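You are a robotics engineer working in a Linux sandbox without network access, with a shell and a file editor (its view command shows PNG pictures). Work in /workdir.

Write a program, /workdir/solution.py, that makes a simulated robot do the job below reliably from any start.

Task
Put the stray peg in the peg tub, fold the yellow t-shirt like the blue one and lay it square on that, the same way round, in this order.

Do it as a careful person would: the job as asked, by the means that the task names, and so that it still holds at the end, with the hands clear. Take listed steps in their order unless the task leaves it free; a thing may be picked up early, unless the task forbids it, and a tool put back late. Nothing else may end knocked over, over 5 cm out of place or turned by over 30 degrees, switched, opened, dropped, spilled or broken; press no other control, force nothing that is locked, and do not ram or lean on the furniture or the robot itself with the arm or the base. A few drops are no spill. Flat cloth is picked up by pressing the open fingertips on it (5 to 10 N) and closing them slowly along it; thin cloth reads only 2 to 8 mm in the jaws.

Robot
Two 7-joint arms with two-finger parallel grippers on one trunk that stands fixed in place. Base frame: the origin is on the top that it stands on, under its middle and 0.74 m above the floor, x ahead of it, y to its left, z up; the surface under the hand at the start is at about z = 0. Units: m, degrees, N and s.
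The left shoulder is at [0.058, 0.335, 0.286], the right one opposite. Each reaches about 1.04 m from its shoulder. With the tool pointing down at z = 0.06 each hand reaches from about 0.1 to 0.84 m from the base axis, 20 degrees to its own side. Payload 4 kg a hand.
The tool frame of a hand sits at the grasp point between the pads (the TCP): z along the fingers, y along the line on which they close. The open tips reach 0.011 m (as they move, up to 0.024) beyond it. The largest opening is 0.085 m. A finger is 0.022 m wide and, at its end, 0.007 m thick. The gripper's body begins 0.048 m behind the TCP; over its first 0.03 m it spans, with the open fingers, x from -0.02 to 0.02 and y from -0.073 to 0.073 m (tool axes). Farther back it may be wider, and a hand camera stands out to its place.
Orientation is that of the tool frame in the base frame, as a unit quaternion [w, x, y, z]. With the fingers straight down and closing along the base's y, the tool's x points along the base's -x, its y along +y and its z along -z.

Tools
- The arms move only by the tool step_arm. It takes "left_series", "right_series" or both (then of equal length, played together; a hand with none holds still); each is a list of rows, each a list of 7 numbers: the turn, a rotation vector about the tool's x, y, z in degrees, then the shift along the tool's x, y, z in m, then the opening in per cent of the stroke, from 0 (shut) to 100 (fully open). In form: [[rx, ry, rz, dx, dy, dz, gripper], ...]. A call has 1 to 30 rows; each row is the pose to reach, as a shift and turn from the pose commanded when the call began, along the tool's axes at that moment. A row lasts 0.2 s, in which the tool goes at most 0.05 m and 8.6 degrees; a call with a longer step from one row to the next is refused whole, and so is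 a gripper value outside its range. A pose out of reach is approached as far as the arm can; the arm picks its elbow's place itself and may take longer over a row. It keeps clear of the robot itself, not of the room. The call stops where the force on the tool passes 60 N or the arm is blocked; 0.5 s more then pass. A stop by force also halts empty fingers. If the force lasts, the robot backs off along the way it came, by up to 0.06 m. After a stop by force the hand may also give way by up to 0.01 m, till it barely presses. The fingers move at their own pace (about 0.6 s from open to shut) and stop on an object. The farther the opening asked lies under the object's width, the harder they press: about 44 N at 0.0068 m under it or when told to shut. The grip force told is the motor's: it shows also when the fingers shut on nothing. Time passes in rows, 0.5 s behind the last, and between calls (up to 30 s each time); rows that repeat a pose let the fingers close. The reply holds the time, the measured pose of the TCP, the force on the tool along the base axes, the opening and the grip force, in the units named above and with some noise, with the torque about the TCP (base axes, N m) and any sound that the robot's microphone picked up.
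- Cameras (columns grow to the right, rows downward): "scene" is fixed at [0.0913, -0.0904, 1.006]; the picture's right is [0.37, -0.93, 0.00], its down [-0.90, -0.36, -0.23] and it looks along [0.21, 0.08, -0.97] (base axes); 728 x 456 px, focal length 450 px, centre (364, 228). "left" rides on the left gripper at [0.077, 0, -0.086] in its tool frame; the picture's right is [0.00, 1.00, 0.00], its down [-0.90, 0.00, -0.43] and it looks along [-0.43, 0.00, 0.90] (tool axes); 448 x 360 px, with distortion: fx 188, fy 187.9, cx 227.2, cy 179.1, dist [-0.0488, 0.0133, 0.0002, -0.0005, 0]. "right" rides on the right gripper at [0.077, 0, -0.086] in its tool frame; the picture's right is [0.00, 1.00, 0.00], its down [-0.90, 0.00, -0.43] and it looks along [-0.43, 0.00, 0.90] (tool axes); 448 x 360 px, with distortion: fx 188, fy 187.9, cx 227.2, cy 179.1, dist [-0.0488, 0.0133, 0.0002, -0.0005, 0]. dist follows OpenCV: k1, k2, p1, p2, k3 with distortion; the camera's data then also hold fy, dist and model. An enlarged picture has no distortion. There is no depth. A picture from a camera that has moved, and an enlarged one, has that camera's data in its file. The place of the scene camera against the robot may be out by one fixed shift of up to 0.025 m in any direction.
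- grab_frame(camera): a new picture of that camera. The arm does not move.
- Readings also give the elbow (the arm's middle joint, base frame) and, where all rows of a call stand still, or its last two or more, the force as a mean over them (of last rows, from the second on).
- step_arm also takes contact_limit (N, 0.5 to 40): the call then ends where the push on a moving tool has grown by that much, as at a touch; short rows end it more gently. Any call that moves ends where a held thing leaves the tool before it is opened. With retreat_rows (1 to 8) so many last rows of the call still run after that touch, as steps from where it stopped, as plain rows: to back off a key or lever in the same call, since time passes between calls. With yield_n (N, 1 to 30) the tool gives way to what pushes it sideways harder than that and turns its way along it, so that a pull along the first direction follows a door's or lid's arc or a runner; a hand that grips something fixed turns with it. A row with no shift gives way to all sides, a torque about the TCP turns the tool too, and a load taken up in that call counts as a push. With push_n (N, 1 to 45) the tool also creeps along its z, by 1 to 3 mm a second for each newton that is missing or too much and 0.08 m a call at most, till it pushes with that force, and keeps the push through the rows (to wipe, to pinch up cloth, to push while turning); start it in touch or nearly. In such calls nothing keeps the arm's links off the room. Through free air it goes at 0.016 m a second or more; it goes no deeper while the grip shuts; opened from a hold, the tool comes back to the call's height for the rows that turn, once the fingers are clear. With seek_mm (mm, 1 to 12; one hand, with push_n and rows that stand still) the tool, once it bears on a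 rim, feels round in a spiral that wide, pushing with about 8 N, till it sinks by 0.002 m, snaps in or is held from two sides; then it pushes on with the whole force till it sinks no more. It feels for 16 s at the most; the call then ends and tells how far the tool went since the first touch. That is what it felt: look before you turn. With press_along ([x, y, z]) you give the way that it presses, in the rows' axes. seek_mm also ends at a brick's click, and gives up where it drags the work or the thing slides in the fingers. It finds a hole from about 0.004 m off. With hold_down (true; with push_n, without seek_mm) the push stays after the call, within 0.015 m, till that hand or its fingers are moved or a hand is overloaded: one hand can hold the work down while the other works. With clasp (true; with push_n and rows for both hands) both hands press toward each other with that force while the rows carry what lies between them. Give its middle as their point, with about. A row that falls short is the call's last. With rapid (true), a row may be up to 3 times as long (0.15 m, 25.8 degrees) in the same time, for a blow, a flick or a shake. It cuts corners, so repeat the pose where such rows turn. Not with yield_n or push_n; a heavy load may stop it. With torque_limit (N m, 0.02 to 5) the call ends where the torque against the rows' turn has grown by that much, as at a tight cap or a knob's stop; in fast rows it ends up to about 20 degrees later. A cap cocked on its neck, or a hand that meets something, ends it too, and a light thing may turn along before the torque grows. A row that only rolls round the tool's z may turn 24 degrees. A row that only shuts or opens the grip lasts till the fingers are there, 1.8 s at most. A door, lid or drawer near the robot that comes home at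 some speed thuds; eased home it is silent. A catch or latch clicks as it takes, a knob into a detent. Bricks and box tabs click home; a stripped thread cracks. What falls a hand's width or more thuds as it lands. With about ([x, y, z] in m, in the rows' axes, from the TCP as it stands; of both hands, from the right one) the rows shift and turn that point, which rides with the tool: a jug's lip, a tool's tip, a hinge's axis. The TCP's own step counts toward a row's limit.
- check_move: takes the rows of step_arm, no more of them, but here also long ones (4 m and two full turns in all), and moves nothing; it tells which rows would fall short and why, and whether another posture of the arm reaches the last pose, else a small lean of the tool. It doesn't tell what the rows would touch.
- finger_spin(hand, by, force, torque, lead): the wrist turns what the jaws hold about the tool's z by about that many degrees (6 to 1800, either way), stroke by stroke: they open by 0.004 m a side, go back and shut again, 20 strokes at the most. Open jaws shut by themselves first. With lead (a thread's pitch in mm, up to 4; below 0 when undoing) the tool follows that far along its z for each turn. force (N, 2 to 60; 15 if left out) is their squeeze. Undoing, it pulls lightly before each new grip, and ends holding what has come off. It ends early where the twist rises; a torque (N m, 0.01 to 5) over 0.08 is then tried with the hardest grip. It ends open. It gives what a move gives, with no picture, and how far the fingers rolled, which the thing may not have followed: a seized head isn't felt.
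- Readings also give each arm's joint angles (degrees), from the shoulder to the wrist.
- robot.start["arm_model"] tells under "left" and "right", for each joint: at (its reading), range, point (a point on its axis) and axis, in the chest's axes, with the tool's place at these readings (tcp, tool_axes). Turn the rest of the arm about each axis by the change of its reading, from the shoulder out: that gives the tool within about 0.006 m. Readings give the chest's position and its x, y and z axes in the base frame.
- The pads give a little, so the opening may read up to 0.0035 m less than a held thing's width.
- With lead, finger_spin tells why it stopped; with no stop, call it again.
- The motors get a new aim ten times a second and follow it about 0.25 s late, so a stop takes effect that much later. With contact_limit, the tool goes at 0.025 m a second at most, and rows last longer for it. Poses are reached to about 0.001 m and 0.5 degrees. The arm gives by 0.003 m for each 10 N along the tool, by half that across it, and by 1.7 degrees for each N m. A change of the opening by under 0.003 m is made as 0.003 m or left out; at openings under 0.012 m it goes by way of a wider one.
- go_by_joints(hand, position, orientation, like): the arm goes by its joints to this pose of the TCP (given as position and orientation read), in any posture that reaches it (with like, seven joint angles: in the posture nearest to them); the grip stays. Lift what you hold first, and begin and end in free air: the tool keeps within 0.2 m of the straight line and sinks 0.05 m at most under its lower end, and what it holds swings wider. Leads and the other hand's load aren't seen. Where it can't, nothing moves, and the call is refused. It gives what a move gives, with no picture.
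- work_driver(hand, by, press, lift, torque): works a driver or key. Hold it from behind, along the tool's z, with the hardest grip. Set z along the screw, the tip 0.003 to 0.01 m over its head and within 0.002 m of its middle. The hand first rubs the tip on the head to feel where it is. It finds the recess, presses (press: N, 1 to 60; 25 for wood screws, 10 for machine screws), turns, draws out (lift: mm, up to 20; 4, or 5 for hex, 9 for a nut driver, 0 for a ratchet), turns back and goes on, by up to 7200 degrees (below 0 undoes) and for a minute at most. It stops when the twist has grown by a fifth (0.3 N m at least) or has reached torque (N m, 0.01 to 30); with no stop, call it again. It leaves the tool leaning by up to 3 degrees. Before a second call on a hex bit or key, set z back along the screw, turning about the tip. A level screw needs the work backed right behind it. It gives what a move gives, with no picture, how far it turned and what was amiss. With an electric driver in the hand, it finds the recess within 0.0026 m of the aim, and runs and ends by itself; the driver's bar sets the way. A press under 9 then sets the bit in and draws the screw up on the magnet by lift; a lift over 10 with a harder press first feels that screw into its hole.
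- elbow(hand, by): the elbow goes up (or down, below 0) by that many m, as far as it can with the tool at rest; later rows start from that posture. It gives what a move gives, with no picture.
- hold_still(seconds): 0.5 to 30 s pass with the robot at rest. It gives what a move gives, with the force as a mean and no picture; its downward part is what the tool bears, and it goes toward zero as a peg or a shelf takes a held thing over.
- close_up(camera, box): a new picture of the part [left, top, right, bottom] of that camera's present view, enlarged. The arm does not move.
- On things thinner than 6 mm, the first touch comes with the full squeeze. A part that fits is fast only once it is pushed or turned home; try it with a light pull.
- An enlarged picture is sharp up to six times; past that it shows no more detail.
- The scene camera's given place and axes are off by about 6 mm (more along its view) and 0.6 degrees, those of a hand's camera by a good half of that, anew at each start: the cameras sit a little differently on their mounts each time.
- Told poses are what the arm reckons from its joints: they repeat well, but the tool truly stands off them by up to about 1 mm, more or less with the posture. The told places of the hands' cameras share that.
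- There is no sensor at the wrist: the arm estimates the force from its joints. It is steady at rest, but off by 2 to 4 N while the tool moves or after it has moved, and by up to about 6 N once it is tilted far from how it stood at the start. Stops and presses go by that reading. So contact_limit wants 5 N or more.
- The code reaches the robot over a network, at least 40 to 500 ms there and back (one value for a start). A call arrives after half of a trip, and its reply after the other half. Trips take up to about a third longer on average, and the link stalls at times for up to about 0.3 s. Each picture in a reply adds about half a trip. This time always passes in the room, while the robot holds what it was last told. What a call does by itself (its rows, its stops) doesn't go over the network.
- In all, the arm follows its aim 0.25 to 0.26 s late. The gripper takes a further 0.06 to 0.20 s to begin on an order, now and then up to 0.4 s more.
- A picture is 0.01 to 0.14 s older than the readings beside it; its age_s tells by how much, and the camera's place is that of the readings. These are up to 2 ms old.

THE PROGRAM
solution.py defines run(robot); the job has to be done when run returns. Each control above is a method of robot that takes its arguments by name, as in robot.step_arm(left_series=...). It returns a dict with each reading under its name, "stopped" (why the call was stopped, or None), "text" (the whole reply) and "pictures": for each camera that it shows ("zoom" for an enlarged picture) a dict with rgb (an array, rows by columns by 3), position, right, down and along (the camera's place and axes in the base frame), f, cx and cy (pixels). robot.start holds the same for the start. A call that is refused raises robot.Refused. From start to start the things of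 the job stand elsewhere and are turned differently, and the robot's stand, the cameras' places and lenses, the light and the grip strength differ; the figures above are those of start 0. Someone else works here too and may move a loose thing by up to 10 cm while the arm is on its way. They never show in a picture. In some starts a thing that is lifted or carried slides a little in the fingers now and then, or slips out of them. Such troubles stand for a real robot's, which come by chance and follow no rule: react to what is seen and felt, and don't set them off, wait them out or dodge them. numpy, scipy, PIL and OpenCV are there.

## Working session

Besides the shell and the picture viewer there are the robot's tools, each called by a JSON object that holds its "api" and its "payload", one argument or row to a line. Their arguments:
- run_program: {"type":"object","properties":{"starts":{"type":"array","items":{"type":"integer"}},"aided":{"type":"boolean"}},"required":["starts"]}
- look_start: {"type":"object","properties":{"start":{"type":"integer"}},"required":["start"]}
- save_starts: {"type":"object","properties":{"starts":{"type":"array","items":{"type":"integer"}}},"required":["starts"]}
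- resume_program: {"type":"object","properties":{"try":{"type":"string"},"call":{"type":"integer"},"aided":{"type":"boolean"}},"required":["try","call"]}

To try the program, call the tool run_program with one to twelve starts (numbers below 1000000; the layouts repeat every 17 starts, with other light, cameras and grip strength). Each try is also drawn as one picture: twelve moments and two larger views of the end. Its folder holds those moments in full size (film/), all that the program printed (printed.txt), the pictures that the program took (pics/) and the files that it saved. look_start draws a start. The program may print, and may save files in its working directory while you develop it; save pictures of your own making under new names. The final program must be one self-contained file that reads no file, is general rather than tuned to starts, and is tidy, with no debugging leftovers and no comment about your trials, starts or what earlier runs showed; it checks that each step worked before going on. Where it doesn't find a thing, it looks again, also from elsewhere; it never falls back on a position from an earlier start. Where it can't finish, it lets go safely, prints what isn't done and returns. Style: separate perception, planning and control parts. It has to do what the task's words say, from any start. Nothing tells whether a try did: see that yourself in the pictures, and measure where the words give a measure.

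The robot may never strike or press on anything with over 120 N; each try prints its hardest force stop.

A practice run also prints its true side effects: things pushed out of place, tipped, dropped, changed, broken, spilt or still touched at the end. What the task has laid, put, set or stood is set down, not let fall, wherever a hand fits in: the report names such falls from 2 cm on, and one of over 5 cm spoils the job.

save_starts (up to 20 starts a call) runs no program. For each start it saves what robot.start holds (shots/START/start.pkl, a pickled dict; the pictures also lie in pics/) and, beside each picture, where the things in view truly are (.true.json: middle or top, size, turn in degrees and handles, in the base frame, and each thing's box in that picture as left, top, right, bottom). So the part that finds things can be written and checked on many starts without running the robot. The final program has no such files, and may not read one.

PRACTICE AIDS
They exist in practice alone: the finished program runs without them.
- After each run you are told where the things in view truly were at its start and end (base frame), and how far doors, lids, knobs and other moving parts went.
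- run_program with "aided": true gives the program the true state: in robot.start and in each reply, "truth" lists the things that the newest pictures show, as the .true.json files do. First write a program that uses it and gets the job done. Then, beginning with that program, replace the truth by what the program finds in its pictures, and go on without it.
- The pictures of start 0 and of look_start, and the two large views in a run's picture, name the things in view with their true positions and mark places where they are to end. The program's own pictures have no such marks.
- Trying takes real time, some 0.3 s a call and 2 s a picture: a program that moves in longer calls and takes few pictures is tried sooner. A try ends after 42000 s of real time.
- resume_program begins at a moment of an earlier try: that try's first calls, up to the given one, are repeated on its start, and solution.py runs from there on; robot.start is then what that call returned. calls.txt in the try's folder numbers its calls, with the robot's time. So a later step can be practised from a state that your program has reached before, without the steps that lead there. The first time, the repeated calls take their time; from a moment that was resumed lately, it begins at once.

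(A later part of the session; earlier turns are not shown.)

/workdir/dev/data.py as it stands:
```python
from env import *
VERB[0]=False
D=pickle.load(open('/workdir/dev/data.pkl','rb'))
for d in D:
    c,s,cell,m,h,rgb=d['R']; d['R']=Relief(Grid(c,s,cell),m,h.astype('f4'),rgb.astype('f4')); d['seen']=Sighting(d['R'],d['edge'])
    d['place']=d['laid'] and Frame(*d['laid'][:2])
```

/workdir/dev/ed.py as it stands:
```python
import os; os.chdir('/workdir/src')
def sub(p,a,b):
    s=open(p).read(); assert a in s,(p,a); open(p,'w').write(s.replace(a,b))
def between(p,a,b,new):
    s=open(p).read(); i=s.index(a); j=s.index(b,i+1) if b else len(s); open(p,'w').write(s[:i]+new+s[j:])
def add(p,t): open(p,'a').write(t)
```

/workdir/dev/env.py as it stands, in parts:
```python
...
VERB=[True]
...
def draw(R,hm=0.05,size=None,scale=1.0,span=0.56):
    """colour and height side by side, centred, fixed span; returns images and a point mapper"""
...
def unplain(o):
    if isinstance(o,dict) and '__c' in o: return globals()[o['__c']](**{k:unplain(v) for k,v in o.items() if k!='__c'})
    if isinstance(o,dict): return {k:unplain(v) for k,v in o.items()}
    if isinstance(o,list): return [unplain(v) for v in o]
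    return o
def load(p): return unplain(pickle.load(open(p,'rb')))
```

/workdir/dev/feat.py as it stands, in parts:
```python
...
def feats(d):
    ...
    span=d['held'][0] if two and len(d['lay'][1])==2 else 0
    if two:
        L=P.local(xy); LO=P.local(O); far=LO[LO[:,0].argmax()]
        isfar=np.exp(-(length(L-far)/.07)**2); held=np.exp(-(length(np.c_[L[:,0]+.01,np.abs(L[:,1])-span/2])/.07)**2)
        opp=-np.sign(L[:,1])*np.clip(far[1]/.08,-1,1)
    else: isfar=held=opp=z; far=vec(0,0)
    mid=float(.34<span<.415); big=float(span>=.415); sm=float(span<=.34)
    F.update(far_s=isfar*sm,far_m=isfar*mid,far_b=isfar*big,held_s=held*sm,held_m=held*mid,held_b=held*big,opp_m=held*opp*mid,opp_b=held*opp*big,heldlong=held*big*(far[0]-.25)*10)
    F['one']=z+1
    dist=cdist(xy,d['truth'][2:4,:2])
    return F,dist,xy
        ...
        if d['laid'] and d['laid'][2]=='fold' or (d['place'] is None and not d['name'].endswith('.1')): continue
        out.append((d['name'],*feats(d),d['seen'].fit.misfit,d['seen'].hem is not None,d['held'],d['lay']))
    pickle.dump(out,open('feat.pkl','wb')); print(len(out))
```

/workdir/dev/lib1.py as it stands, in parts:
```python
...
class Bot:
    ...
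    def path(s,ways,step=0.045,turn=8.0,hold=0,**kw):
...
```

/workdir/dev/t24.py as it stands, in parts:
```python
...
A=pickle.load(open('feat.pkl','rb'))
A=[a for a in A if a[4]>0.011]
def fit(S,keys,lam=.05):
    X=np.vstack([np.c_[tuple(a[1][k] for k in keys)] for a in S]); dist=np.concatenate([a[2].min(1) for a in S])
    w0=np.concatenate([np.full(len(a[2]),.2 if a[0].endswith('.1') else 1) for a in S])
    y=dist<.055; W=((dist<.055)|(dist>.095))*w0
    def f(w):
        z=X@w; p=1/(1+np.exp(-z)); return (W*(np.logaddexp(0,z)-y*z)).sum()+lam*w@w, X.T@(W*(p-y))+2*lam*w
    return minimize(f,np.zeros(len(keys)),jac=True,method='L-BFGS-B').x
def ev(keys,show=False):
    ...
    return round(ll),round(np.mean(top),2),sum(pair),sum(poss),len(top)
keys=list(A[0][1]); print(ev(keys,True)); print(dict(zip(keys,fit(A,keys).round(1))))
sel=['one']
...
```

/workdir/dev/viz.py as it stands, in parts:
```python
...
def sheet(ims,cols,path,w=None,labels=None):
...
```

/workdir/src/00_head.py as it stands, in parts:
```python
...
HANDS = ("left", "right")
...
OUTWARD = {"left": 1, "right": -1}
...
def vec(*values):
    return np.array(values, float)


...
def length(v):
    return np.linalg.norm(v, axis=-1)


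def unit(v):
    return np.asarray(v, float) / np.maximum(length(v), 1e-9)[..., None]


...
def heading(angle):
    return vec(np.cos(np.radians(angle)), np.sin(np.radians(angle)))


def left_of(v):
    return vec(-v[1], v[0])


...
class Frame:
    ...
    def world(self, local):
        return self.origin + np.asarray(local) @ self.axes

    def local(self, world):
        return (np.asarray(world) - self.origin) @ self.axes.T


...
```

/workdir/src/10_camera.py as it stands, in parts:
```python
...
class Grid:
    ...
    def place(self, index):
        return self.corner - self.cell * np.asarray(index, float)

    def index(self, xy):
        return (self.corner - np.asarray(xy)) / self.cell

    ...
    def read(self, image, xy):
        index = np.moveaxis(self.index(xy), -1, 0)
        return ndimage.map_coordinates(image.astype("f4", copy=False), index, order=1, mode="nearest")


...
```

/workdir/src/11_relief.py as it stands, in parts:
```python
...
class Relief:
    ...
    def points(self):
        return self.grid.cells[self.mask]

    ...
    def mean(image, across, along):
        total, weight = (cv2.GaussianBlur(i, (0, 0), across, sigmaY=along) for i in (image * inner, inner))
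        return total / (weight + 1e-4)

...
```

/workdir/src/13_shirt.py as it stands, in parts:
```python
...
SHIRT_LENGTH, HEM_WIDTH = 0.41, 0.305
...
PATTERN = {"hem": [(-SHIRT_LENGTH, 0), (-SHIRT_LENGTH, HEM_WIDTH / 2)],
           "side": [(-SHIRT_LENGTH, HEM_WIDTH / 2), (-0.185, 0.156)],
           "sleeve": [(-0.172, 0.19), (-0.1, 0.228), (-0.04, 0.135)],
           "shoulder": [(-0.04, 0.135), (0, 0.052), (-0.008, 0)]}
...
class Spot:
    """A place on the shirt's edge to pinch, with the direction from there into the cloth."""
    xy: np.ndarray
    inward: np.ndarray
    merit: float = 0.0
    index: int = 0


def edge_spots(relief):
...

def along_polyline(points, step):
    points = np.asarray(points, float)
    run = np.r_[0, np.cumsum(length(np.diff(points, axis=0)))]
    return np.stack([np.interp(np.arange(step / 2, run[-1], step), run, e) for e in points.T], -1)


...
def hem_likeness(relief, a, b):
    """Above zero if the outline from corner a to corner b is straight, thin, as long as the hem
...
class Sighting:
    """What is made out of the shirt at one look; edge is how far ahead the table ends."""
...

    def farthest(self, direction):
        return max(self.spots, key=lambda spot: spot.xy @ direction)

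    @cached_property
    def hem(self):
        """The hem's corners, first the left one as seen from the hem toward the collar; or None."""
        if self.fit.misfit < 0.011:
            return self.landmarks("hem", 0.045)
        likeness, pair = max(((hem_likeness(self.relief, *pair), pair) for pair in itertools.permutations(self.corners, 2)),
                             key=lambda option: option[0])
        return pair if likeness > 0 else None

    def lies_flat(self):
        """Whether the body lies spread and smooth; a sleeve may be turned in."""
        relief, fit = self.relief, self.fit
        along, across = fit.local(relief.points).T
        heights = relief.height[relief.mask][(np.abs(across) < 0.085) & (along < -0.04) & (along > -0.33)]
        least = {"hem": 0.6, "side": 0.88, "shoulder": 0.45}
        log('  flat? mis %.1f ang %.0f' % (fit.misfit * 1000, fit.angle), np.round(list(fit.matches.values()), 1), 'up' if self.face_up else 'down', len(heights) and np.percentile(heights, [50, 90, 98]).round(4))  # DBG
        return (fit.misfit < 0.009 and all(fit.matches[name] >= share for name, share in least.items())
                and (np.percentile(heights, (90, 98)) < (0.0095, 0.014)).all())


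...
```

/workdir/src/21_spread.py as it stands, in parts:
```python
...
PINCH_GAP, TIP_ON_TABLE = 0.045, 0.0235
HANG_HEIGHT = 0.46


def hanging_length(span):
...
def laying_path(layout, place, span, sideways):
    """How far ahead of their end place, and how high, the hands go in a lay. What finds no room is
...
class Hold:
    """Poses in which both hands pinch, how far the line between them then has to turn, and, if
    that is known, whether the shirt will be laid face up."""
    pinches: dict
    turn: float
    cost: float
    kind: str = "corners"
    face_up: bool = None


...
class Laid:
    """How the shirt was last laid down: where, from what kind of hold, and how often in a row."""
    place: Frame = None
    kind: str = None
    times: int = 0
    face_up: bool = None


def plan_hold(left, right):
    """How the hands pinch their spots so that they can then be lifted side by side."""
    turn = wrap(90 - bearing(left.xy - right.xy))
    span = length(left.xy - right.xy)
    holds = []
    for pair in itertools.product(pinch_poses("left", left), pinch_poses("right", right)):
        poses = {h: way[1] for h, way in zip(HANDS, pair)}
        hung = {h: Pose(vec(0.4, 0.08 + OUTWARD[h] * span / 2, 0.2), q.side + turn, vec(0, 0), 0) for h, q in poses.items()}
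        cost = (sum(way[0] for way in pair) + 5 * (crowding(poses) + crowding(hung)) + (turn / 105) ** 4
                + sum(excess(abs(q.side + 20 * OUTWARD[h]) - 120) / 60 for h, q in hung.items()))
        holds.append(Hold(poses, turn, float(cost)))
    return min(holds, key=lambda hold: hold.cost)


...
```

```bash
cd /workdir/dev && python3 - <<'E'
s=open('feat.py').read()
s=s.replace("    F['one']=z+1","""    F['far']=isfar*(1-sm); F['thd']=F['th12']-F['th30']; F['held']=held
    def bow(i,k,L):
        P=O[(i+k*np.arange(3,L))%n]; return np.abs((P-P[0])@left_of(unit(P[-1]-P[0]))).max()
    for L in (50,65,80):
        b=np.array([[bow(c.index,k,L) for k in (1,-1)] for c in C]); F['bowmin%d'%L]=np.minimum(b.min(1),.03)*30; F['bowmax%d'%L]=np.minimum(b.max(1),.04)*30
    F['notchs']=np.array([cov[(c.index+np.arange(-50,51))%n].max() for c in C])*3
    F['notcht']=np.array([cov[(c.index+np.arange(-35,36))%n].max() for c in C])*3
    F['prior']=z*0
    hf=d['file'].replace('look%02d'%int(d['name'].split('.')[1]),'hold%02d'%(int(d['name'].split('.')[1])-1))
    extra=None
    if two and os.path.exists(hf):
        H=load(hf); extra=({h:q.p[:2] for h,q in H.pinches.items()},{h:held*(np.sign(L[:,1])==OUTWARD[h]) if span else held for h in d['lay'][1]})
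    d['extra']=extra
    F['one']=z+1""").replace("d['held'],d['lay']))","d['held'],d['lay'],d['extra']))")
open('feat.py','w').write(s)
s=open('t24.py').read()
s=s.replace("A=[a for a in A if a[4]>0.011]","ALL={a[0]:a for a in A}; A=[a for a in A if a[4]>0.011]")
s=s[:s.index("keys=list(A[0][1])")]+'''
def priors(keys):
    w=fit(A,keys)
    for a in sorted(ALL.values(),key=lambda a:int(a[0].split('.')[1])):
        n,k=a[0].split('.'); p=ALL.get(n+'.%d'%(int(k)-1))
        if p and a[8]:
            z=np.c_[tuple(p[1][k] for k in keys)]@w; P=1/(1+np.exp(-z)); pr=0
            for h,m in a[8][1].items():
                dd=np.linalg.norm(p[3]-a[8][0][h],axis=1); pr=pr+m*(P[dd.argmin()] if dd.min()<.05 else 0)
            a[1]['prior']=pr
base=['one','cov8','cov64','notchs','thd','far','opp_b','heldlong']
if __name__=='__main__':
  print(ev(base)); priors(base); priors(base+['prior','held']); print(ev(base+['prior','held']))
  keys=list(A[0][1]); sel=['one','cov64','notchs']
  for _ in range(10):
    r=sorted((ev(sel+[k]),k) for k in keys if k not in sel)[0]; sel.append(r[1]); print(*r[0],r[1])
  print(dict(zip(sel,fit(A,sel).round(1).tolist())))
'''
open('t24.py','w').write(s)
E
python3 feat.py; python3 t24.py
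```

```text
Traceback (most recent call last):
  File "/workdir/dev/feat.py", line 55, in <module>
    out.append((d['name'],*feats(d),d['seen'].fit.misfit,d['seen'].hem is not None,d['held'],d['lay'],d['extra']))
                           ~~~~~^^^
  File "/workdir/dev/feat.py", line 46, in feats
    H=load(hf); extra=({h:q.p[:2] for h,q in H.pinches.items()},{h:held*(np.sign(L[:,1])==OUTWARD[h]) if span else held for h in d['lay'][1]})
                                                                                 ~^^^^^
TypeError: 'int' object is not subscriptable
Traceback (most recent call last):
  File "/workdir/dev/t24.py", line 37, in <module>
    print(ev(base)); priors(base); priors(base+['prior','held']); print(ev(base+['prior','held']))
          ~~^^^^^^
  File "/workdir/dev/t24.py", line 15, in ev
    te=set(starts[k::5]); w=fit([a for a in A if a[0].split('.')[0] not in te],keys)
                            ~~~^^^^^^^^^^^^^^^^^^^^^^^^^^^^^^^^^^^^^^^^^^^^^^^^^^^^^
  File "/workdir/dev/t24.py", line 6, in fit
    X=np.vstack([np.c_[tuple(a[1][k] for k in keys)] for a in S]); dist=np.concatenate([a[2].min(1) for a in S])
                       ~~~~~^^^^^^^^^^^^^^^^^^^^^^^
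  File "/workdir/dev/t24.py", line 6, in <genexpr>
    X=np.vstack([np.c_[tuple(a[1][k] for k in keys)] for a in S]); dist=np.concatenate([a[2].min(1) for a in S])
                             ~~~~^^^
KeyError: 'notchs'
```

```bash
cd /workdir/dev && sed -i "s/for L in (50,65,80):/for LL in (50,65,80):/; s/bow(c.index,k,L) for/bow(c.index,k,LL) for/; s/'bowmin%d'%L\]/'bowmin%d'%LL]/; s/'bowmax%d'%L\]/'bowmax%d'%LL]/" feat.py; python3 feat.py; python3 t24.py
```

```text
191
(325, np.float64(0.76), np.int64(72), np.int64(119), 150)
(304, np.float64(0.79), np.int64(72), np.int64(119), 150)
332 0.76 63 119 150 bowmax65
323 0.79 67 119 150 far
316 0.78 75 119 150 opp_b
312 0.75 78 119 150 cov8
307 0.78 72 119 150 runmax
304 0.79 68 119 150 heldlong
300 0.77 80 119 150 th12
297 0.79 77 119 150 held
281 0.79 83 119 150 prior
277 0.83 82 119 150 thd
{'one': -1.0, 'cov64': -17.8, 'notchs': 2.0, 'bowmax65': 1.4, 'far': 1.8, 'opp_b': 1.5, 'cov8': 3.6, 'runmax': -2.0, 'heldlong': 2.3, 'th12': 1.2, 'held': -3.2, 'prior': 5.2, 'thd': 2.5}
```

```bash
cd /workdir/dev && cat > t25.py <<'E'
from see import *
VERB[0]=False
ims=[];hs=[];labs=[]
for n in sys.argv[1:]:
    r,_,x=n.partition(':'); s,k=x.split('.'); f=f'/workdir/runs/{r}_start{s}/look{int(k):02d}.pkl'; d=load(f)
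    a,b,px=draw(d['relief'],size=330,hm=.025,span=.54); S=Sighting(d['relief'],d['layout'].edge)
    for line in PATTERN.values():
        for sg in (1,-1): cv2.polylines(a,[np.array([px(p) for p in S.fit.world(np.array(line)*(1,sg))])],False,(255,255,255),1)
    t=d['truth']['yellow t-shirt']
    for p,c in zip(t['own_corners']+[t['neck']],[(255,0,0),(255,255,0),(0,0,255),(255,0,255),(255,255,255)]): cv2.circle(a,px(p),3,c,-1)
    ims.append(a);hs.append(b);labs.append(n+(' flat' if S.lies_flat() else ''))
sheet(ims+hs,len(ims),'/workdir/pics/a.png',labels=labs+['']*len(ims))
E
python3 t25.py 028:57.7 028:57.9 028:50.5 028:50.9 028:51.8; grep -B8 -A3 -E '^LOOK 9' ../runs/028_start57/log.txt | cut -c1-200
```

```text
  [296.0 2065s] | l [0.419 0.277 0.461] s-59 l[0. 0.] d[-1.  1.  1.] g3.3 F[0.5, -0.9, -0.9] e0.32 | r [0.42  0.002 0.459] s42 l[2. 4.] d[ 0. -1. -1.] g2.3 F[-0.3, 1.8, 1.2] e-0.23
  [298.1 2083s] | l [0.419 0.297 0.46 ] s-60 l[ 0. -0.] d[0. 0. 0.] g3.3 F[0.8, -4.2, -0.2] e0.33 | r [ 0.419 -0.017  0.459] s42 l[2. 3.] d[0. 0. 0.] g2.3 F[-1.2, 4.9, 2.4] e-0.24
HELD span 0.314 [3.3, 2.3] {'left': [31, 1, 35, 47, 44], 'right': [2, 32, 49, 36, 45]}
lay hem ['left', 'right'] 0.302 [0.23 0.19] 0
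  [304.6 2150s] | l [0.228 0.346 0.033] s-59 l[-20.  -6.] d[-2.  5.  2.] g2.6 F[1.0, -2.9, 1.4] e0.36 | r [0.231 0.034 0.032] s42 l[0. 0.] d[ 1. -5.  1.] g2.3 F[-0.2, 4.2, 3.8] e-0.11
  [307.1 2171s] | l [0.204 0.347 0.095] s-59 l[-20.  -6.] d[-1.  6.  2.] g22.1 F[1.2, 0.0, 0.3] e0.35 | r [0.204 0.033 0.094] s42 l[0. 0.] d[-1. -6.  1.] g22.4 F[0.3, 1.8, 0.9] e-0.15
  [308.3 2176s] | l [0.204 0.346 0.171] s-59 l[-20.  -6.] d[-1.  5.  1.] g22.1 F[1.6, 1.1, -0.9] e0.34 | r [0.206 0.035 0.17 ] s42 l[0. 0.] d[ 1. -4.  0.] g22.4 F[1.3, 0.3, 3.0] e-0.19
  [311.5 2178s] | l [0.4   0.331 0.481] s0 l[2. 0.] d[-0.  1.  1.] g84.8 F[0.5, 0.0, -0.1] e0.33 | r [0.382 0.028 0.459] s0 l[4. 0.] d[ 1. -2. -1.] g85.1 F[-0.7, 0.4, 2.5] e-0.19
LOOK 9 area 0.121 open 0.84 floor [ 0.0015  0.0027 -0.0005]
  flat? mis 9.8 ang 4 [0.1 1.  0.9 1. ] down [0.0045 0.0081 0.0105]
PLAN sleeves {'left': ([0.491, 0.417], -27, [0.0, 0.0]), 'right': ([0.507, -0.026], 9, [0.0, 0.0])} -2 0.0
  [318.4 2186s] | l [0.489 0.424 0.085] s-27 l[0. 0.] d[-1.  6.  1.] g44.9 F[0.5, 1.1, 0.1] e0.37 | r [ 0.506 -0.033  0.084] s9 l[0. 0.] d[-1. -6.  0.] g45.2 F[-1.3, -0.1, 1.9] e-0.16
```

View /workdir/pics/a.png

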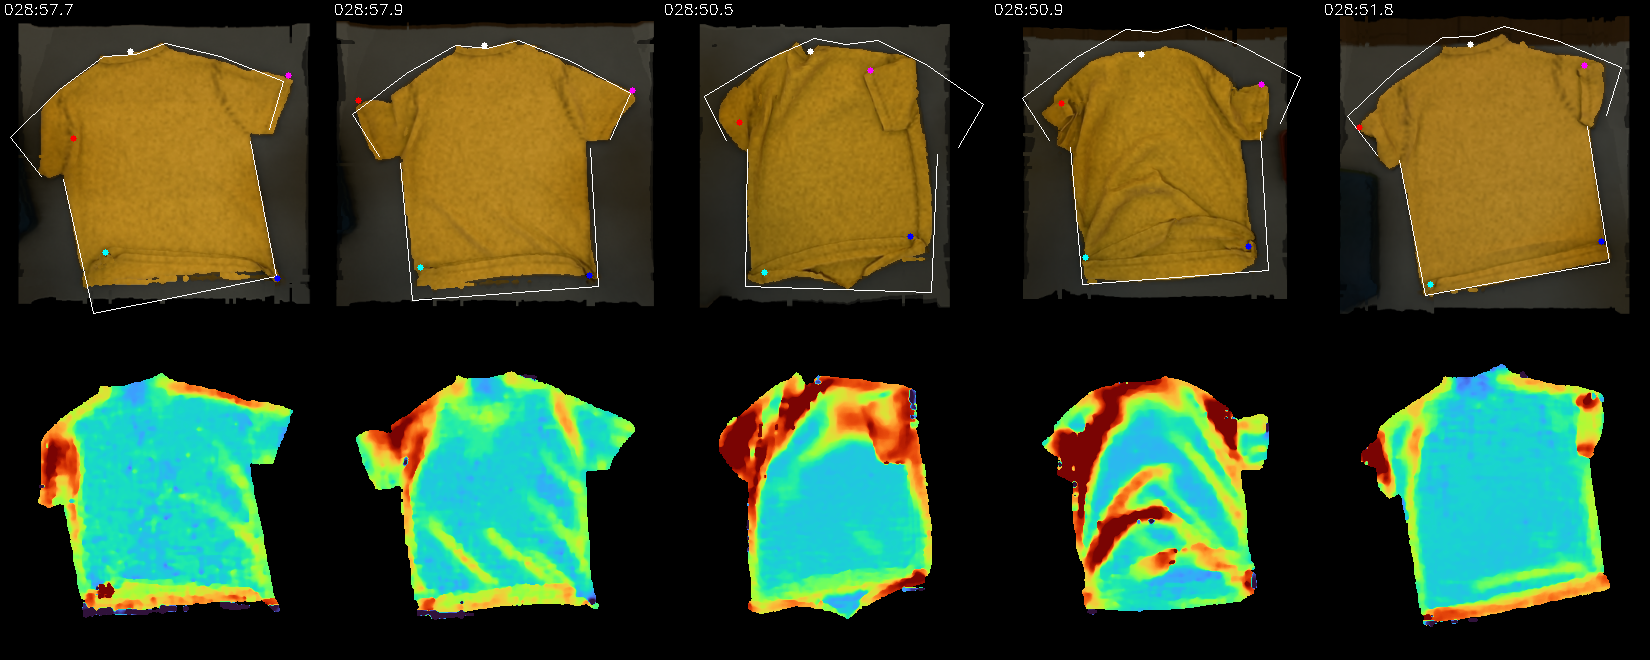

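```bash
cd /workdir/dev && cat > t26.py <<'E'
from data import *
for d in D:
    if d['lay'] and d['lay'][0]=='hem' and len(d['lay'][1])==2 and d['name']>'026' and d['seen'].fit.misfit<.0125:
        P=d['place']; span=d['lay'][2]; L=P.local(d['R'].outline); lay=load(d['file'])['layout']
        path=laying_path(lay,P,span,False); mid=L[np.abs(L[:,1])<.1]; T=P.local(d['truth'][:,:2])
        print(d['name'],'span %.0f edge %.0f x %.0f a %.0f start %.0f'%(span*1000,d['edge']*100,P.origin[0]*100,P.angle,path[0][0]*100),'near %.0f far %.0f'%(mid[:,0].min()*100,mid[:,0].max()*100),'corners',(T[:2,0]*100).round(),'neck',(T[4]*100).round(),'mis %.1f'%(d['seen'].fit.misfit*1000),np.round(list(d['seen'].fit.matches.values()),1),'FLAT'*bool(d['seen'].lies_flat()))
E
python3 t26.py
```

```text
026:25.11 span 265 edge 63 x 14 a 0 start 47 near -2 far 40 corners [-2. -0.] neck [39.  1.] mis 6.1 [1.  1.  0.2 1. ] 
026:26.7 span 295 edge 58 x 16 a -15 start 43 near -4 far 37 corners [-3. -4.] neck [36.  0.] mis 8.4 [0.4 0.9 0.9 1. ] 
026:26.10 span 303 edge 58 x 16 a -15 start 43 near -6 far 38 corners [-5. -4.] neck [36. -2.] mis 5.9 [0.8 0.9 0.8 1. ] 
026:26.16 span 307 edge 58 x 16 a -15 start 43 near -5 far 37 corners [-3. -2.] neck [36. -1.] mis 7.0 [0.5 0.9 0.8 1. ] 
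026:29.4 span 305 edge 63 x 15 a -25 start 46 near -3 far 39 corners [-0. 15.] neck [20. 21.] mis 12.1 [0.7 0.5 0.8 0.9] 
026:29.9 span 307 edge 63 x 15 a -25 start 46 near -4 far 39 corners [-2. -5.] neck [38.  4.] mis 4.1 [1.  1.  0.7 1. ] FLAT
027:34.5 span 297 edge 58 x 22 a 20 start 43 near -2 far 38 corners [-0. -1.] neck [37.  2.] mis 5.5 [1.  1.  0.7 0.6] FLAT
027:35.5 span 296 edge 58 x 16 a -15 start 43 near -3 far 40 corners [-3. -2.] neck [39.  2.] mis 3.4 [1.  1.  0.7 1. ] FLAT
027:36.10 span 290 edge 58 x 20 a 5 start 44 near -4 far 37 corners [-2. -3.] neck [37.  1.] mis 3.4 [1.  1.  0.9 1. ] FLAT
027:38.4 span 301 edge 58 x 16 a -15 start 43 near -3 far 38 corners [-2. -2.] neck [38.  1.] mis 3.8 [1.  1.  0.7 1. ] FLAT
027:39.6 span 311 edge 63 x 21 a 15 start 43 near -3 far 35 corners [0. 0.] neck [35.  2.] mis 11.0 [0.  1.  0.8 1. ] 
027:42.5 span 318 edge 63 x 29 a 0 start 42 near -3 far 35 corners [2. 3.] neck [35. -4.] mis 6.7 [0.9 1.  0.5 0.8] FLAT
027:42.8 span 303 edge 63 x 29 a 0 start 43 near -3 far 37 corners [-3. -3.] neck [36.  0.] mis 5.6 [0.9 1.  0.9 1. ] FLAT
027:42.9 span 324 edge 63 x 29 a 0 start 42 near -5 far 38 corners [-4. -5.] neck [36.  5.] mis 4.0 [1.  1.  0.8 1. ] FLAT
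027:44.7 span 299 edge 63 x 23 a 10 start 43 near -2 far 37 corners [ 1. -1.] neck [37.  3.] mis 7.8 [0.4 1.  0.9 0.8] 
027:44.8 span 309 edge 63 x 23 a 10 start 43 near -3 far 37 corners [-0. -2.] neck [36.  1.] mis 6.0 [0.7 1.  0.8 1. ] FLAT
027:44.10 span 316 edge 63 x 23 a 10 start 42 near -2 far 38 corners [-0. -1.] neck [38.  2.] mis 5.6 [1.  1.  0.6 0.9] FLAT
027:45.5 span 299 edge 53 x 20 a 0 start 43 near -2 far 36 corners [ 0. -0.] neck [35.  2.] mis 6.3 [1.  1.  0.4 0.7] FLAT
027:45.8 span 292 edge 53 x 20 a 0 start 44 near -1 far 36 corners [-2.  1.] neck [35. -3.] mis 6.3 [1.  0.9 0.6 1. ] 
028:47.5 span 306 edge 63 x 23 a -5 start 43 near -3 far 39 corners [-2. -3.] neck [37. -3.] mis 3.8 [1.  1.  0.7 1. ] FLAT
028:48.6 span 305 edge 58 x 16 a -15 start 43 near -3 far 38 corners [ 0. -1.] neck [37.  2.] mis 9.6 [1.  0.9 0.2 0.6] 
028:48.9 span 272 edge 58 x 19 a -10 start 45 near -4 far 40 corners [-2. -3.] neck [39. -0.] mis 5.5 [1.  1.  0.4 0.9] FLAT
028:51.6 span 300 edge 58 x 22 a 10 start 43 near -3 far 37 corners [ 0. -0.] neck [36.  4.] mis 10.0 [1.  1.  0.1 0.3] 
028:51.8 span 307 edge 58 x 22 a 10 start 43 near -4 far 37 corners [ 1. -1.] neck [36.  1.] mis 6.6 [1.  1.  0.6 0.3] 
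028:51.9 span 302 edge 58 x 22 a 10 start 43 near -3 far 37 corners [ 1. -3.] neck [37.  2.] mis 5.5 [1.  1.  0.5 1. ] FLAT
028:57.5 span 318 edge 63 x 23 a 0 start 42 near -3 far 38 corners [-3. -0.] neck [37. -5.] mis 6.2 [0.8 1.  0.8 0.8] FLAT
028:57.7 span 306 edge 63 x 23 a 0 start 43 near -3 far 36 corners [-2.  2.] neck [35.  8.] mis 9.2 [0.3 0.9 0.7 1. ] 
028:57.9 span 302 edge 63 x 23 a 0 start 43 near -3 far 37 corners [-1.  0.] neck [36.  2.] mis 9.8 [0.1 1.  0.9 1. ] 
```

```bash
cd /workdir/dev && cat > t27.py <<'E'
from data import *
N={d['name']:d for d in D}; rows=[]
for d in D:
    n,k=d['name'].split('.'); p=N.get(n+'.%d'%(int(k)-1))
    if p and d['lay'] and d['lay'][0] in('hem','turn') and d['name']>'026' and p['held']:
        s=p['seen']; 
        rows.append((p['lay'][0]=='turn',round(p['held'][0],2),f"{p['name'][1:]:9} {p['lay'][0][:4]} {p['held'][0]*100:.0f} mis {s.fit.misfit*1000:4.1f} ar {s.relief.area*1000:.0f} -> {d['lay'][0][:3]} {d['seen'].fit.misfit*1000:4.1f} {'FLAT'*bool(d['seen'].lies_flat())}"))
rows=[r[2] for r in sorted(rows)]
for a,b in zip(rows[:len(rows)//2+1],rows[len(rows)//2+1:]+['','']): print(a.ljust(55),b)
E
python3 t27.py
```

```text
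26:29.3   corn 28 mis 14.7 ar 98 -> hem 12.1            28:49.3   corn 45 mis 13.6 ar 86 -> hem 13.6 
27:39.3   corn 30 mis 16.8 ar 98 -> hem 15.4            28:51.7   slee 46 mis 11.1 ar 96 -> hem  6.6 
27:44.7   hem 31 mis  7.8 ar 122 -> hem  6.0 FLAT       26:26.8   slee 47 mis 13.7 ar 112 -> tur 14.4 
26:26.10  hem 32 mis  5.9 ar 133 -> tur 15.2            27:34.4   corn 47 mis 14.8 ar 93 -> hem  5.5 FLAT
27:35.4   corn 32 mis 13.1 ar 99 -> hem  3.4 FLAT       28:57.8   slee 47 mis 16.7 ar 93 -> hem  9.8 
27:38.3   corn 32 mis  6.2 ar 127 -> hem  3.8 FLAT      26:29.7   slee 48 mis 12.0 ar 102 -> tur 17.3 
27:42.8   hem 32 mis  5.6 ar 126 -> hem  4.0 FLAT       27:45.9   slee 49 mis 10.4 ar 107 -> tur 21.1 
28:51.8   hem 32 mis  6.6 ar 123 -> hem  5.5 FLAT       28:48.5   corn 49 mis 13.2 ar 98 -> hem  9.6 
28:57.5   hem 33 mis  6.2 ar 124 -> tur 15.7            28:57.4   corn 49 mis 11.1 ar 102 -> hem  6.2 FLAT
27:45.7   corn 34 mis 15.5 ar 101 -> hem  6.3           27:42.6   slee 50 mis 12.2 ar 103 -> tur 14.0 
28:50.8   corn 34 mis 14.1 ar 108 -> hem 15.2           27:45.4   corn 50 mis 14.4 ar 96 -> hem  6.3 FLAT
28:49.6   corn 35 mis 20.6 ar 93 -> hem 13.3            26:26.5   slee 50 mis 11.6 ar 101 -> tur 16.0 
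26:25.10  corn 36 mis 17.4 ar 102 -> hem  6.1           26:26.14  slee 52 mis 11.3 ar 106 -> tur 19.4 
27:36.9   corn 36 mis  5.8 ar 131 -> hem  3.4 FLAT      27:44.6   corn 52 mis 12.5 ar 99 -> hem  7.8 
27:39.5   corn 37 mis  7.2 ar 124 -> hem 11.0           28:51.5   turn 31 mis 14.1 ar 87 -> hem 10.0 
28:47.4   corn 37 mis 12.1 ar 117 -> hem  3.8 FLAT      26:26.11  turn 32 mis 15.2 ar 88 -> hem 15.4 
28:51.4   corn 38 mis  6.8 ar 122 -> tur 14.1           26:29.8   turn 32 mis 17.3 ar 85 -> hem  4.1 FLAT
28:48.8   corn 39 mis  7.0 ar 123 -> hem  5.5 FLAT      27:42.7   turn 32 mis 14.0 ar 85 -> hem  5.6 FLAT
28:50.4   corn 39 mis  9.1 ar 117 -> hem 12.9           28:57.6   turn 32 mis 15.7 ar 92 -> hem  9.2 
28:54.5   corn 39 mis 12.6 ar 98 -> hem 15.3            26:26.15  turn 33 mis 19.4 ar 82 -> hem  7.0 
27:42.4   corn 40 mis 13.9 ar 111 -> hem  6.7 FLAT      26:26.6   turn 33 mis 16.0 ar 86 -> hem  8.4 
27:37.2   corn 42 mis 15.1 ar 91 -> hem 16.2            26:26.9   turn 33 mis 14.4 ar 86 -> hem  5.9 
27:44.9   slee 44 mis 15.2 ar 95 -> hem  5.6 FLAT       
```

```bash
cd /workdir/dev && cat > t28.py <<'E'
from data import *
from viz import sheet
ims=[];labs=[]
for d in D:
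    if d['held'] and d['held'][2] and d['place'] and len(d['lay'][1])==2 and all(min(d['held'][2][h][2:4])<=8 for h in HANDS) and d['held'][0]>.4:
        a,b,px=draw(d['R'],size=270,span=0.54); T=d['truth'][:,:2]
        up=(T[3]-T[2])@heading(d['place'].angle+90)>0
        ims.append(a[35:-35]); labs.append(d['name'][1:]+(' A' if up else ' B'))
sheet(ims,6,'/workdir/pics/a.png',labels=labs)
E
python3 t28.py
```

```text
(no output)
```

View /workdir/pics/a.png

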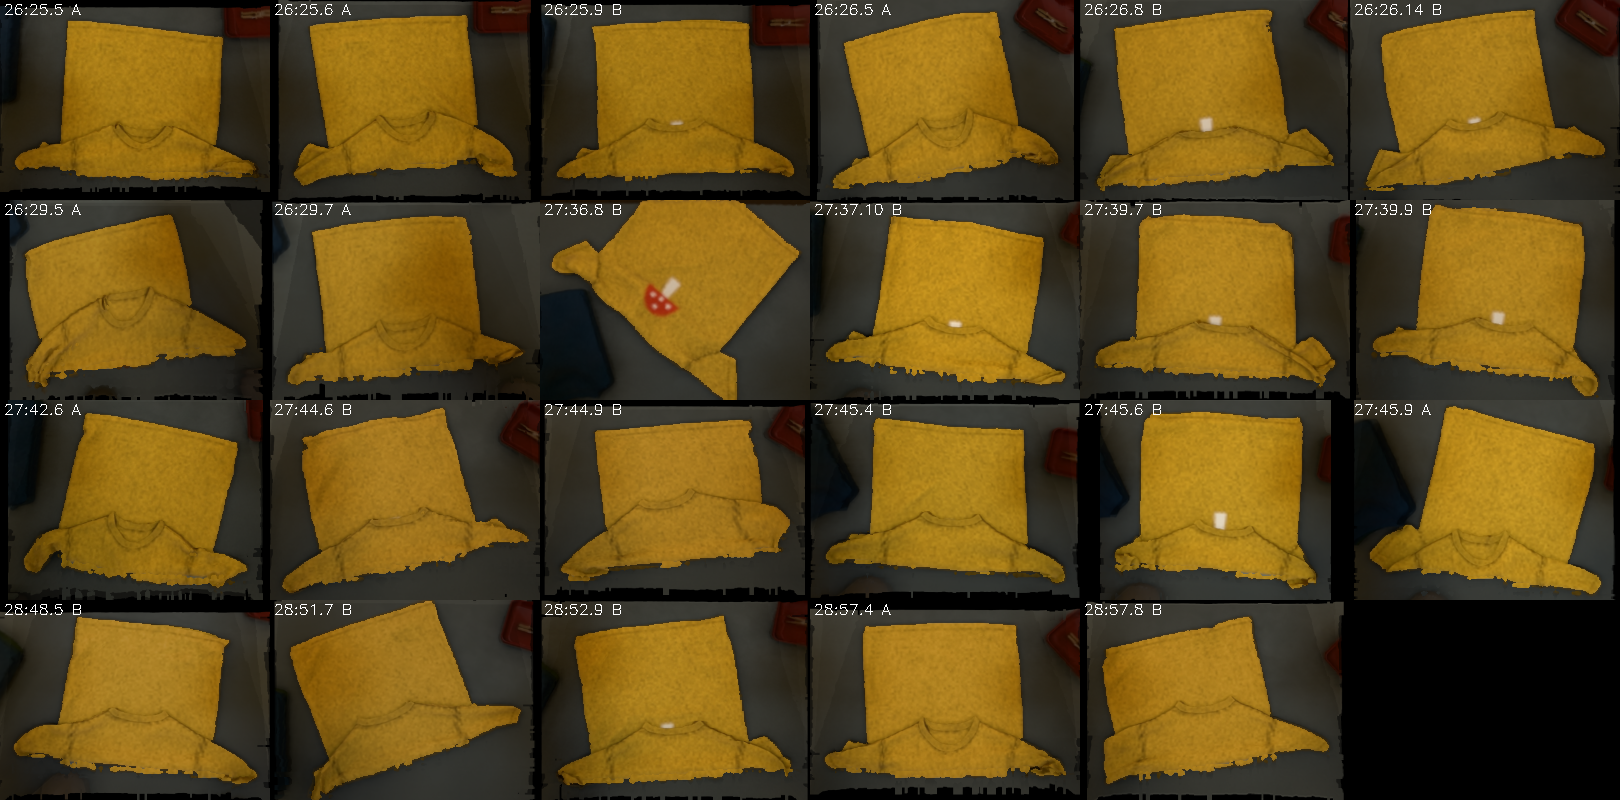

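```bash
cd /workdir/dev && cat > /tmp/p.py <<'E'
from ed import *
sub('13_shirt.py','''def along_polyline(''','''def surroundings(relief, places, reach):
    """For each place, the share of the table round it that the cloth covers, and its mean height there."""
    weights = np.exp(-cdist(places, relief.points[::7], "sqeuclidean") / (2 * reach ** 2))
    heights = np.clip(relief.height[relief.mask][::7], 0, 0.05)
    return weights.sum(1) * 7 * relief.grid.cell ** 2 / (2 * np.pi * reach ** 2), weights @ heights / weights.sum(1)


def corner_shapes(relief, corners):
    """What tells a sleeve's end from other corners: it is blunt but stands out far, has a notch and
    no long straight edge beside it, and is thicker than what lies round it."""
    outline, index = relief.outline, np.array([spot.index for spot in corners])
    close, near, wide = (surroundings(relief, outline[index], reach) for reach in (0.01, 0.03, 0.064))
    notch = ndimage.maximum_filter1d(surroundings(relief, outline, 0.014)[0], 101, mode="wrap")[index]
    sides = outline[(index[:, None, None] + np.outer((1, -1), np.arange(3, 65))) % len(outline)]
    sides = sides - sides[:, :, :1]
    chords = unit(sides[:, :, -1:])
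    bows = np.abs(sides[..., 0] * chords[..., 1] - sides[..., 1] * chords[..., 0]).max(-1)
    return np.c_[close[0], wide[0], notch, 30 * np.minimum(bows, 0.04).sum(1), 30 * (close[1] - near[1])]


def along_polyline(''')
sub('13_shirt.py','''    merit: float = 0.0
    index: int = 0
''','''    merit: float = 0.0
    index: int = 0
    sleeve: float = 0.0  # the chance that it is a sleeve's end
''')
between('13_shirt.py','''    def farthest(self''','''    def lies_flat''','''    def farthest(self, direction):
        return max(self.spots, key=lambda spot: spot.xy @ direction)

    def far_hem(self, place):
        """The hem's corners if it lies across the far end of a shirt that was laid from a place, else None."""
        ends = [self.farthest(heading(place.angle - 35 * OUTWARD[h])) for h in HANDS]
        ahead, across = place.local([spot.xy for spot in ends]).T
        square = np.ptp(ahead) < 0.07 and abs(across.mean()) < 0.06 and min(spot.merit for spot in ends) > 0.3
        return ends if square and abs(np.ptp(across) - HEM_WIDTH + 0.01) < 0.04 else None

    def likely_hem(self):
        """The corners between which the outline is most like the hem, or None."""
        likeness, pair = max(((hem_likeness(self.relief, *pair), pair) for pair in itertools.permutations(self.corners, 2)),
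                             key=lambda option: option[0])
        return pair if likeness > 0 else None

''')
sub('21_spread.py','''    kind: str = "corners"
    face_up: bool = None
''','''    sleeves: dict
    kind: str = "corners"
    face_up: bool = None
''')
sub('21_spread.py','''    """Poses in which both hands pinch, how far the line between them then has to turn, and, if
    that is known, whether the shirt will be laid face up."""''','''    """Poses in which both hands pinch, how far the line between them then has to turn, each hand's
    chance to have a sleeve, and, if that is known, whether the shirt will be laid face up."""''')
between('21_spread.py','''    """How the shirt was last laid down''','def plan_hold','''    """How the shirt was last laid down: where, from what kind of hold, how often so in a row, with the
    hands how far apart, and what was known of that hold."""
    place: Frame = None
    kind: str = None
    times: int = 0
    span: float = 0.0
    sleeves: dict = None
    face_up: bool = None


def corner_places(seen, laid):
    """What the last lay tells about each corner. Of a shirt that hung from a sleeve and the hem, the
    other sleeve lies farthest, and toward the hand that had the hem."""
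    if laid.place is None or laid.kind == "turn":
        return np.zeros((len(seen.corners), 5))
    places = laid.place.local([spot.xy for spot in seen.corners])
    far = laid.place.local(seen.farthest(heading(laid.place.angle)).xy)
    by_hand = {h: np.exp(-(length(places - (0, OUTWARD[h] * laid.span / 2)) / 0.07) ** 2) for h in laid.sleeves}
    held, wide = sum(by_hand.values()), laid.span > 0.4
    return np.c_[np.exp(-(length(places - far) / 0.07) ** 2) * (laid.span > 0.33), held,
                 sum(by_hand[h] * chance for h, chance in laid.sleeves.items()),
                 wide * held * np.sign(places[:, 1]) * np.clip(-far[1] / 0.08, -1, 1), wide * held * (far[0] - 0.25) * 10]


def rated_corners(seen, laid):
    """The corners, each with its chance to be a sleeve's end."""
    odds = SLEEVE_ODDS + corner_shapes(seen.relief, seen.corners) @ SHAPE_WEIGHTS + corner_places(seen, laid) @ PLACE_WEIGHTS
    return [replace(spot, sleeve=chance) for spot, chance in zip(seen.corners, 1 / (1 + np.exp(-odds)))]


''')
sub('21_spread.py','holds.append(Hold(poses, turn, float(cost)))','holds.append(Hold(poses, turn, float(cost), {"left": left.sleeve, "right": right.sleeve}))')
sub('21_spread.py','HANG_HEIGHT = 0.46\n','HANG_HEIGHT = 0.46\nSLEEVE_ODDS, SHAPE_WEIGHTS, PLACE_WEIGHTS = 0.0, vec(0, 0, 0, 0, 0), vec(0, 0, 0, 0, 0)\n')
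E
PYTHONPATH=. python3 /tmp/p.py; cd /workdir/dev; python3 - <<'E'
s=open('env.py').read()
s=s.replace("    if isinstance(o,dict) and '__c' in o:","    if isinstance(o,dict) and o.get('__c')=='Hold': o.setdefault('sleeves',{})\n    if isinstance(o,dict) and '__c' in o:")
open('env.py','w').write(s)
E
cat > train.py <<'E'
from data import *
N={}
for d in D:
    if d['laid'] and d['laid'][2]=='fold' or (d['place'] is None and not d['name'].endswith('.1')): continue
    if d['place'] and not d['lay']: continue
    s=d['seen']; d['X']=corner_shapes(s.relief,s.corners); d['xy']=np.array([c.xy for c in s.corners]); d['dist']=cdist(d['xy'],d['truth'][2:4,:2]); N[d['name']]=d
    k=int(d['name'].split('.')[1]); hf=d['file'].replace('look%02d'%k,'hold%02d'%(k-1)); d['pin']={h:q.p[:2] for h,q in load(hf).pinches.items()} if os.path.exists(hf) else None
    d['use']=s.fit.misfit>.009 and not (d['place'] and d['lay'][2]>.4 and s.far_hem(d['place'])) and not (d['laid'] and d['laid'][2]=='turn')
def rebuild(w):
    for d in sorted(N.values(),key=lambda d:int(d['name'].split('.')[1])):
        n,k=d['name'].split('.'); p=N.get(n+'.%d'%(int(k)-1)); L=Laid()
        if d['place']:
            ch={}
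            for h in d['lay'][1]:
                ch[h]=.3
                if p and d['pin']: dd=length(p['xy']-d['pin'][h]); ch[h]=p['P'][dd.argmin()] if dd.min()<.05 else 0
                if d['lay'][0] in('hem','turn'): ch[h]=0
            L=Laid(d['place'],d['laid'][2],1,d['lay'][2],ch)
        d['L']=L; d['F']=np.c_[np.ones(len(d['X'])),d['X'],corner_places(d['seen'],L)]; d['P']=1/(1+np.exp(-d['F']@w))
def fit(S,lam=.02):
    X=np.vstack([a['F'] for a in S]); dist=np.concatenate([a['dist'].min(1) for a in S])
    w0=np.concatenate([np.full(len(a['F']),.25 if a['name'].endswith('.1') else 1) for a in S]); y=dist<.055; W=((dist<.055)|(dist>.095))*w0
    def f(w):
        z=X@w; return (W*(np.logaddexp(0,z)-y*z)).sum()+lam*w@w, X.T@(W*(1/(1+np.exp(-z))-y))+2*lam*w
    return minimize(f,np.zeros(X.shape[1]),jac=True,method='L-BFGS-B').x
A=[d for d in N.values() if d['use']]; w=np.zeros(11)
for _ in range(4): rebuild(w); w=fit(A)
rebuild(w)
if __name__=='__main__':
  print(len(A),w.round(1).tolist())
  for least in (.12,.16,.2):
    ok=[];top=[];pr=[]
    for a in A:
        P=a['P'];dm=a['dist'].min(1); i,j=max(((i,j) for i in range(len(P)) for j in range(i) if length(a['xy'][i]-a['xy'][j])>least),key=lambda t:P[t[0]]*P[t[1]])
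        ok.append(dm[i]<.09 and dm[j]<.09 and a['dist'][i].argmin()!=a['dist'][j].argmin()); top.append(min(dm[i],dm[j])<.09); pr.append(P[i]*P[j])
    ok,top,pr=map(np.array,(ok,top,pr)); print(least,ok.mean().round(2),top.mean().round(2),[(lo,int(((pr>lo)&(pr<=hi)).sum()),ok[(pr>lo)&(pr<=hi)].mean().round(2).item()) for lo,hi in((0,.1),(.1,.2),(.2,.4),(.4,1))])
  print('far hem:',[(d['name'][1:],bool(d['seen'].far_hem(d['place']))) for d in N.values() if d['place'] and d['lay'][2]>.4 and d['held'][2] and bool(d['seen'].far_hem(d['place']))!=all(min(d['held'][2][h][2:4])<=9 for h in HANDS)])
E
python3 train.py
```

```text
129 [-1.9, 3.4, -18.9, 6.5, 1.2, 2.2, 1.6, -4.1, 6.8, 2.1, 2.0]
0.12 0.47 0.9 [(0, 16, 0.19), (0.1, 13, 0.46), (0.2, 21, 0.29), (0.4, 79, 0.58)]
0.16 0.53 0.91 [(0, 16, 0.19), (0.1, 13, 0.46), (0.2, 24, 0.38), (0.4, 76, 0.66)]
0.2 0.65 0.9 [(0, 16, 0.19), (0.1, 13, 0.46), (0.2, 37, 0.57), (0.4, 63, 0.86)]
far hem: [('26:29.5', False), ('27:36.3', True), ('27:36.8', False), ('27:39.7', False), ('27:39.9', False), ('27:45.6', False), ('28:48.7', True), ('28:49.3', True), ('28:50.3', True)]
```

```bash
cd /workdir/dev && sed -i 's/for least in (.12,.16,.2)/for least in (.2,.23,.26,.3)/' train.py && cat >> train.py <<'E'
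  for d in N.values():
    if d['place'] and d['lay'][2]>.4 and d['held'][2] and len(sys.argv)>1:
        s=d['seen']; ss=all(min(d['held'][2][h][2:4])<=9 for h in HANDS)
        if ss or s.far_hem(d['place']):
            e=[s.farthest(heading(d['place'].angle - 35 * OUTWARD[h])) for h in HANDS]
            print(d['name'][1:],int(ss),(d['place'].local([x.xy for x in e])*100).round().astype(int).ravel().tolist(),[round(float(x.merit),1) for x in e],end=' | ')
E
python3 train.py v
```

```text
129 [-1.9, 3.4, -18.9, 6.5, 1.2, 2.2, 1.6, -4.1, 6.8, 2.1, 2.0]
0.2 0.65 0.9 [(0, 16, 0.19), (0.1, 13, 0.46), (0.2, 37, 0.57), (0.4, 63, 0.86)]Traceback (most recent call last):
  File "/workdir/dev/train.py", line 34, in <module>
    P=a['P'];dm=a['dist'].min(1); i,j=max(((i,j) for i in range(len(P)) for j in range(i) if length(a['xy'][i]-a['xy'][j])>least),key=lambda t:P[t[0]]*P[t[1]])
                                      ~~~^^^^^^^^^^^^^^^^^^^^^^^^^^^^^^^^^^^^^^^^^^^^^^^^^^^^^^^^^^^^^^^^^^^^^^^^^^^^^^^^^^^^^^^^^^^^^^^^^^^^^^^^^^^^^^^^^^^^^^
ValueError: max() iterable argument is empty
```

```bash
cd /workdir/dev && sed -i 's/if length(a\[.xy.\]\[i\]-a\[.xy.\]\[j\])>least),key=lambda t:P\[t\[0\]\]\*P\[t\[1\]\])/),key=lambda t:np.log(P[t[0]]*P[t[1]])-least[1]*excess(least[0]-length(a["xy"][t[0]]-a["xy"][t[1]])))/; s/for least in (.2,.23,.26,.3)/for least in ((.2,100),(.23,60),(.26,30),(.3,20),(.35,12))/' train.py; python3 train.py v
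```

```text
129 [-1.9, 3.4, -18.9, 6.5, 1.2, 2.2, 1.6, -4.1, 6.8, 2.1, 2.0]
(0.2, 100) 0.64 0.9 [(0, 16, 0.19), (0.1, 13, 0.46), (0.2, 36, 0.56), (0.4, 64, 0.84)]
(0.23, 60) 0.65 0.9 [(0, 16, 0.19), (0.1, 14, 0.5), (0.2, 35, 0.54), (0.4, 64, 0.86)]
(0.26, 30) 0.67 0.9 [(0, 16, 0.19), (0.1, 13, 0.54), (0.2, 35, 0.57), (0.4, 65, 0.86)]
(0.3, 20) 0.65 0.88 [(0, 16, 0.12), (0.1, 14, 0.5), (0.2, 34, 0.56), (0.4, 65, 0.86)]
(0.35, 12) 0.63 0.87 [(0, 16, 0.12), (0.1, 15, 0.47), (0.2, 30, 0.53), (0.4, 68, 0.82)]
far hem: [('26:29.5', False), ('27:36.3', True), ('27:36.8', False), ('27:39.7', False), ('27:39.9', False), ('27:45.6', False), ('28:48.7', True), ('28:49.3', True), ('28:50.3', True)]
26:25.5 1 [23, -17, 26, 12] [0.7, 0.7] | 26:25.6 1 [26, -16, 24, 14] [0.6, 0.7] | 26:25.9 1 [26, -17, 26, 13] [0.5, 0.8] | 26:26.5 1 [27, -16, 24, 13] [0.6, 0.7] | 26:26.8 1 [28, -14, 27, 17] [0.6, 0.8] | 26:26.14 1 [28, -14, 26, 15] [0.7, 0.4] | 26:29.5 1 [23, -9, 21, 20] [0.6, 0.2] | 26:29.7 1 [25, -15, 28, 14] [0.3, 0.8] | 27:34.4 1 [22, -17, 26, 12] [0.5, 0.6] | 27:36.3 0 [17, -13, 14, 20] [0.4, 0.5] | 27:36.8 1 [28, -13, 24, 13] [0.6, 0.1] | 27:37.10 1 [26, -17, 27, 13] [0.7, 0.6] | 27:39.7 1 [26, -14, 27, 14] [0.1, 0.2] | 27:39.9 1 [27, -14, 28, 14] [0.2, 0.4] | 27:42.6 1 [22, -15, 27, 14] [0.6, 0.6] | 27:44.6 1 [27, -11, 26, 16] [0.7, 0.6] | 27:44.9 1 [23, -18, 23, 11] [0.5, 0.7] | 27:45.4 1 [27, -13, 27, 16] [0.7, 0.5] | 27:45.6 1 [28, -15, 27, 14] [0.5, 0.3] | 27:45.9 1 [26, -15, 31, 14] [0.4, 0.7] | 28:48.5 1 [24, -16, 26, 13] [0.6, 0.7] | 28:48.7 0 [20, -15, 24, 17] [0.7, 0.6] | 28:49.3 0 [20, -9, 15, 21] [0.6, 0.6] | 28:50.3 0 [18, -14, 15, 17] [0.6, 0.7] | 28:51.7 1 [26, -9, 24, 20] [0.6, 0.5] | 28:52.9 1 [28, -10, 24, 18] [0.6, 0.5] | 28:57.4 1 [26, -16, 25, 14] [0.7, 0.6]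 | 28:57.8 1 [26, -9, 22, 19] [0.7, 0.5] | 
```

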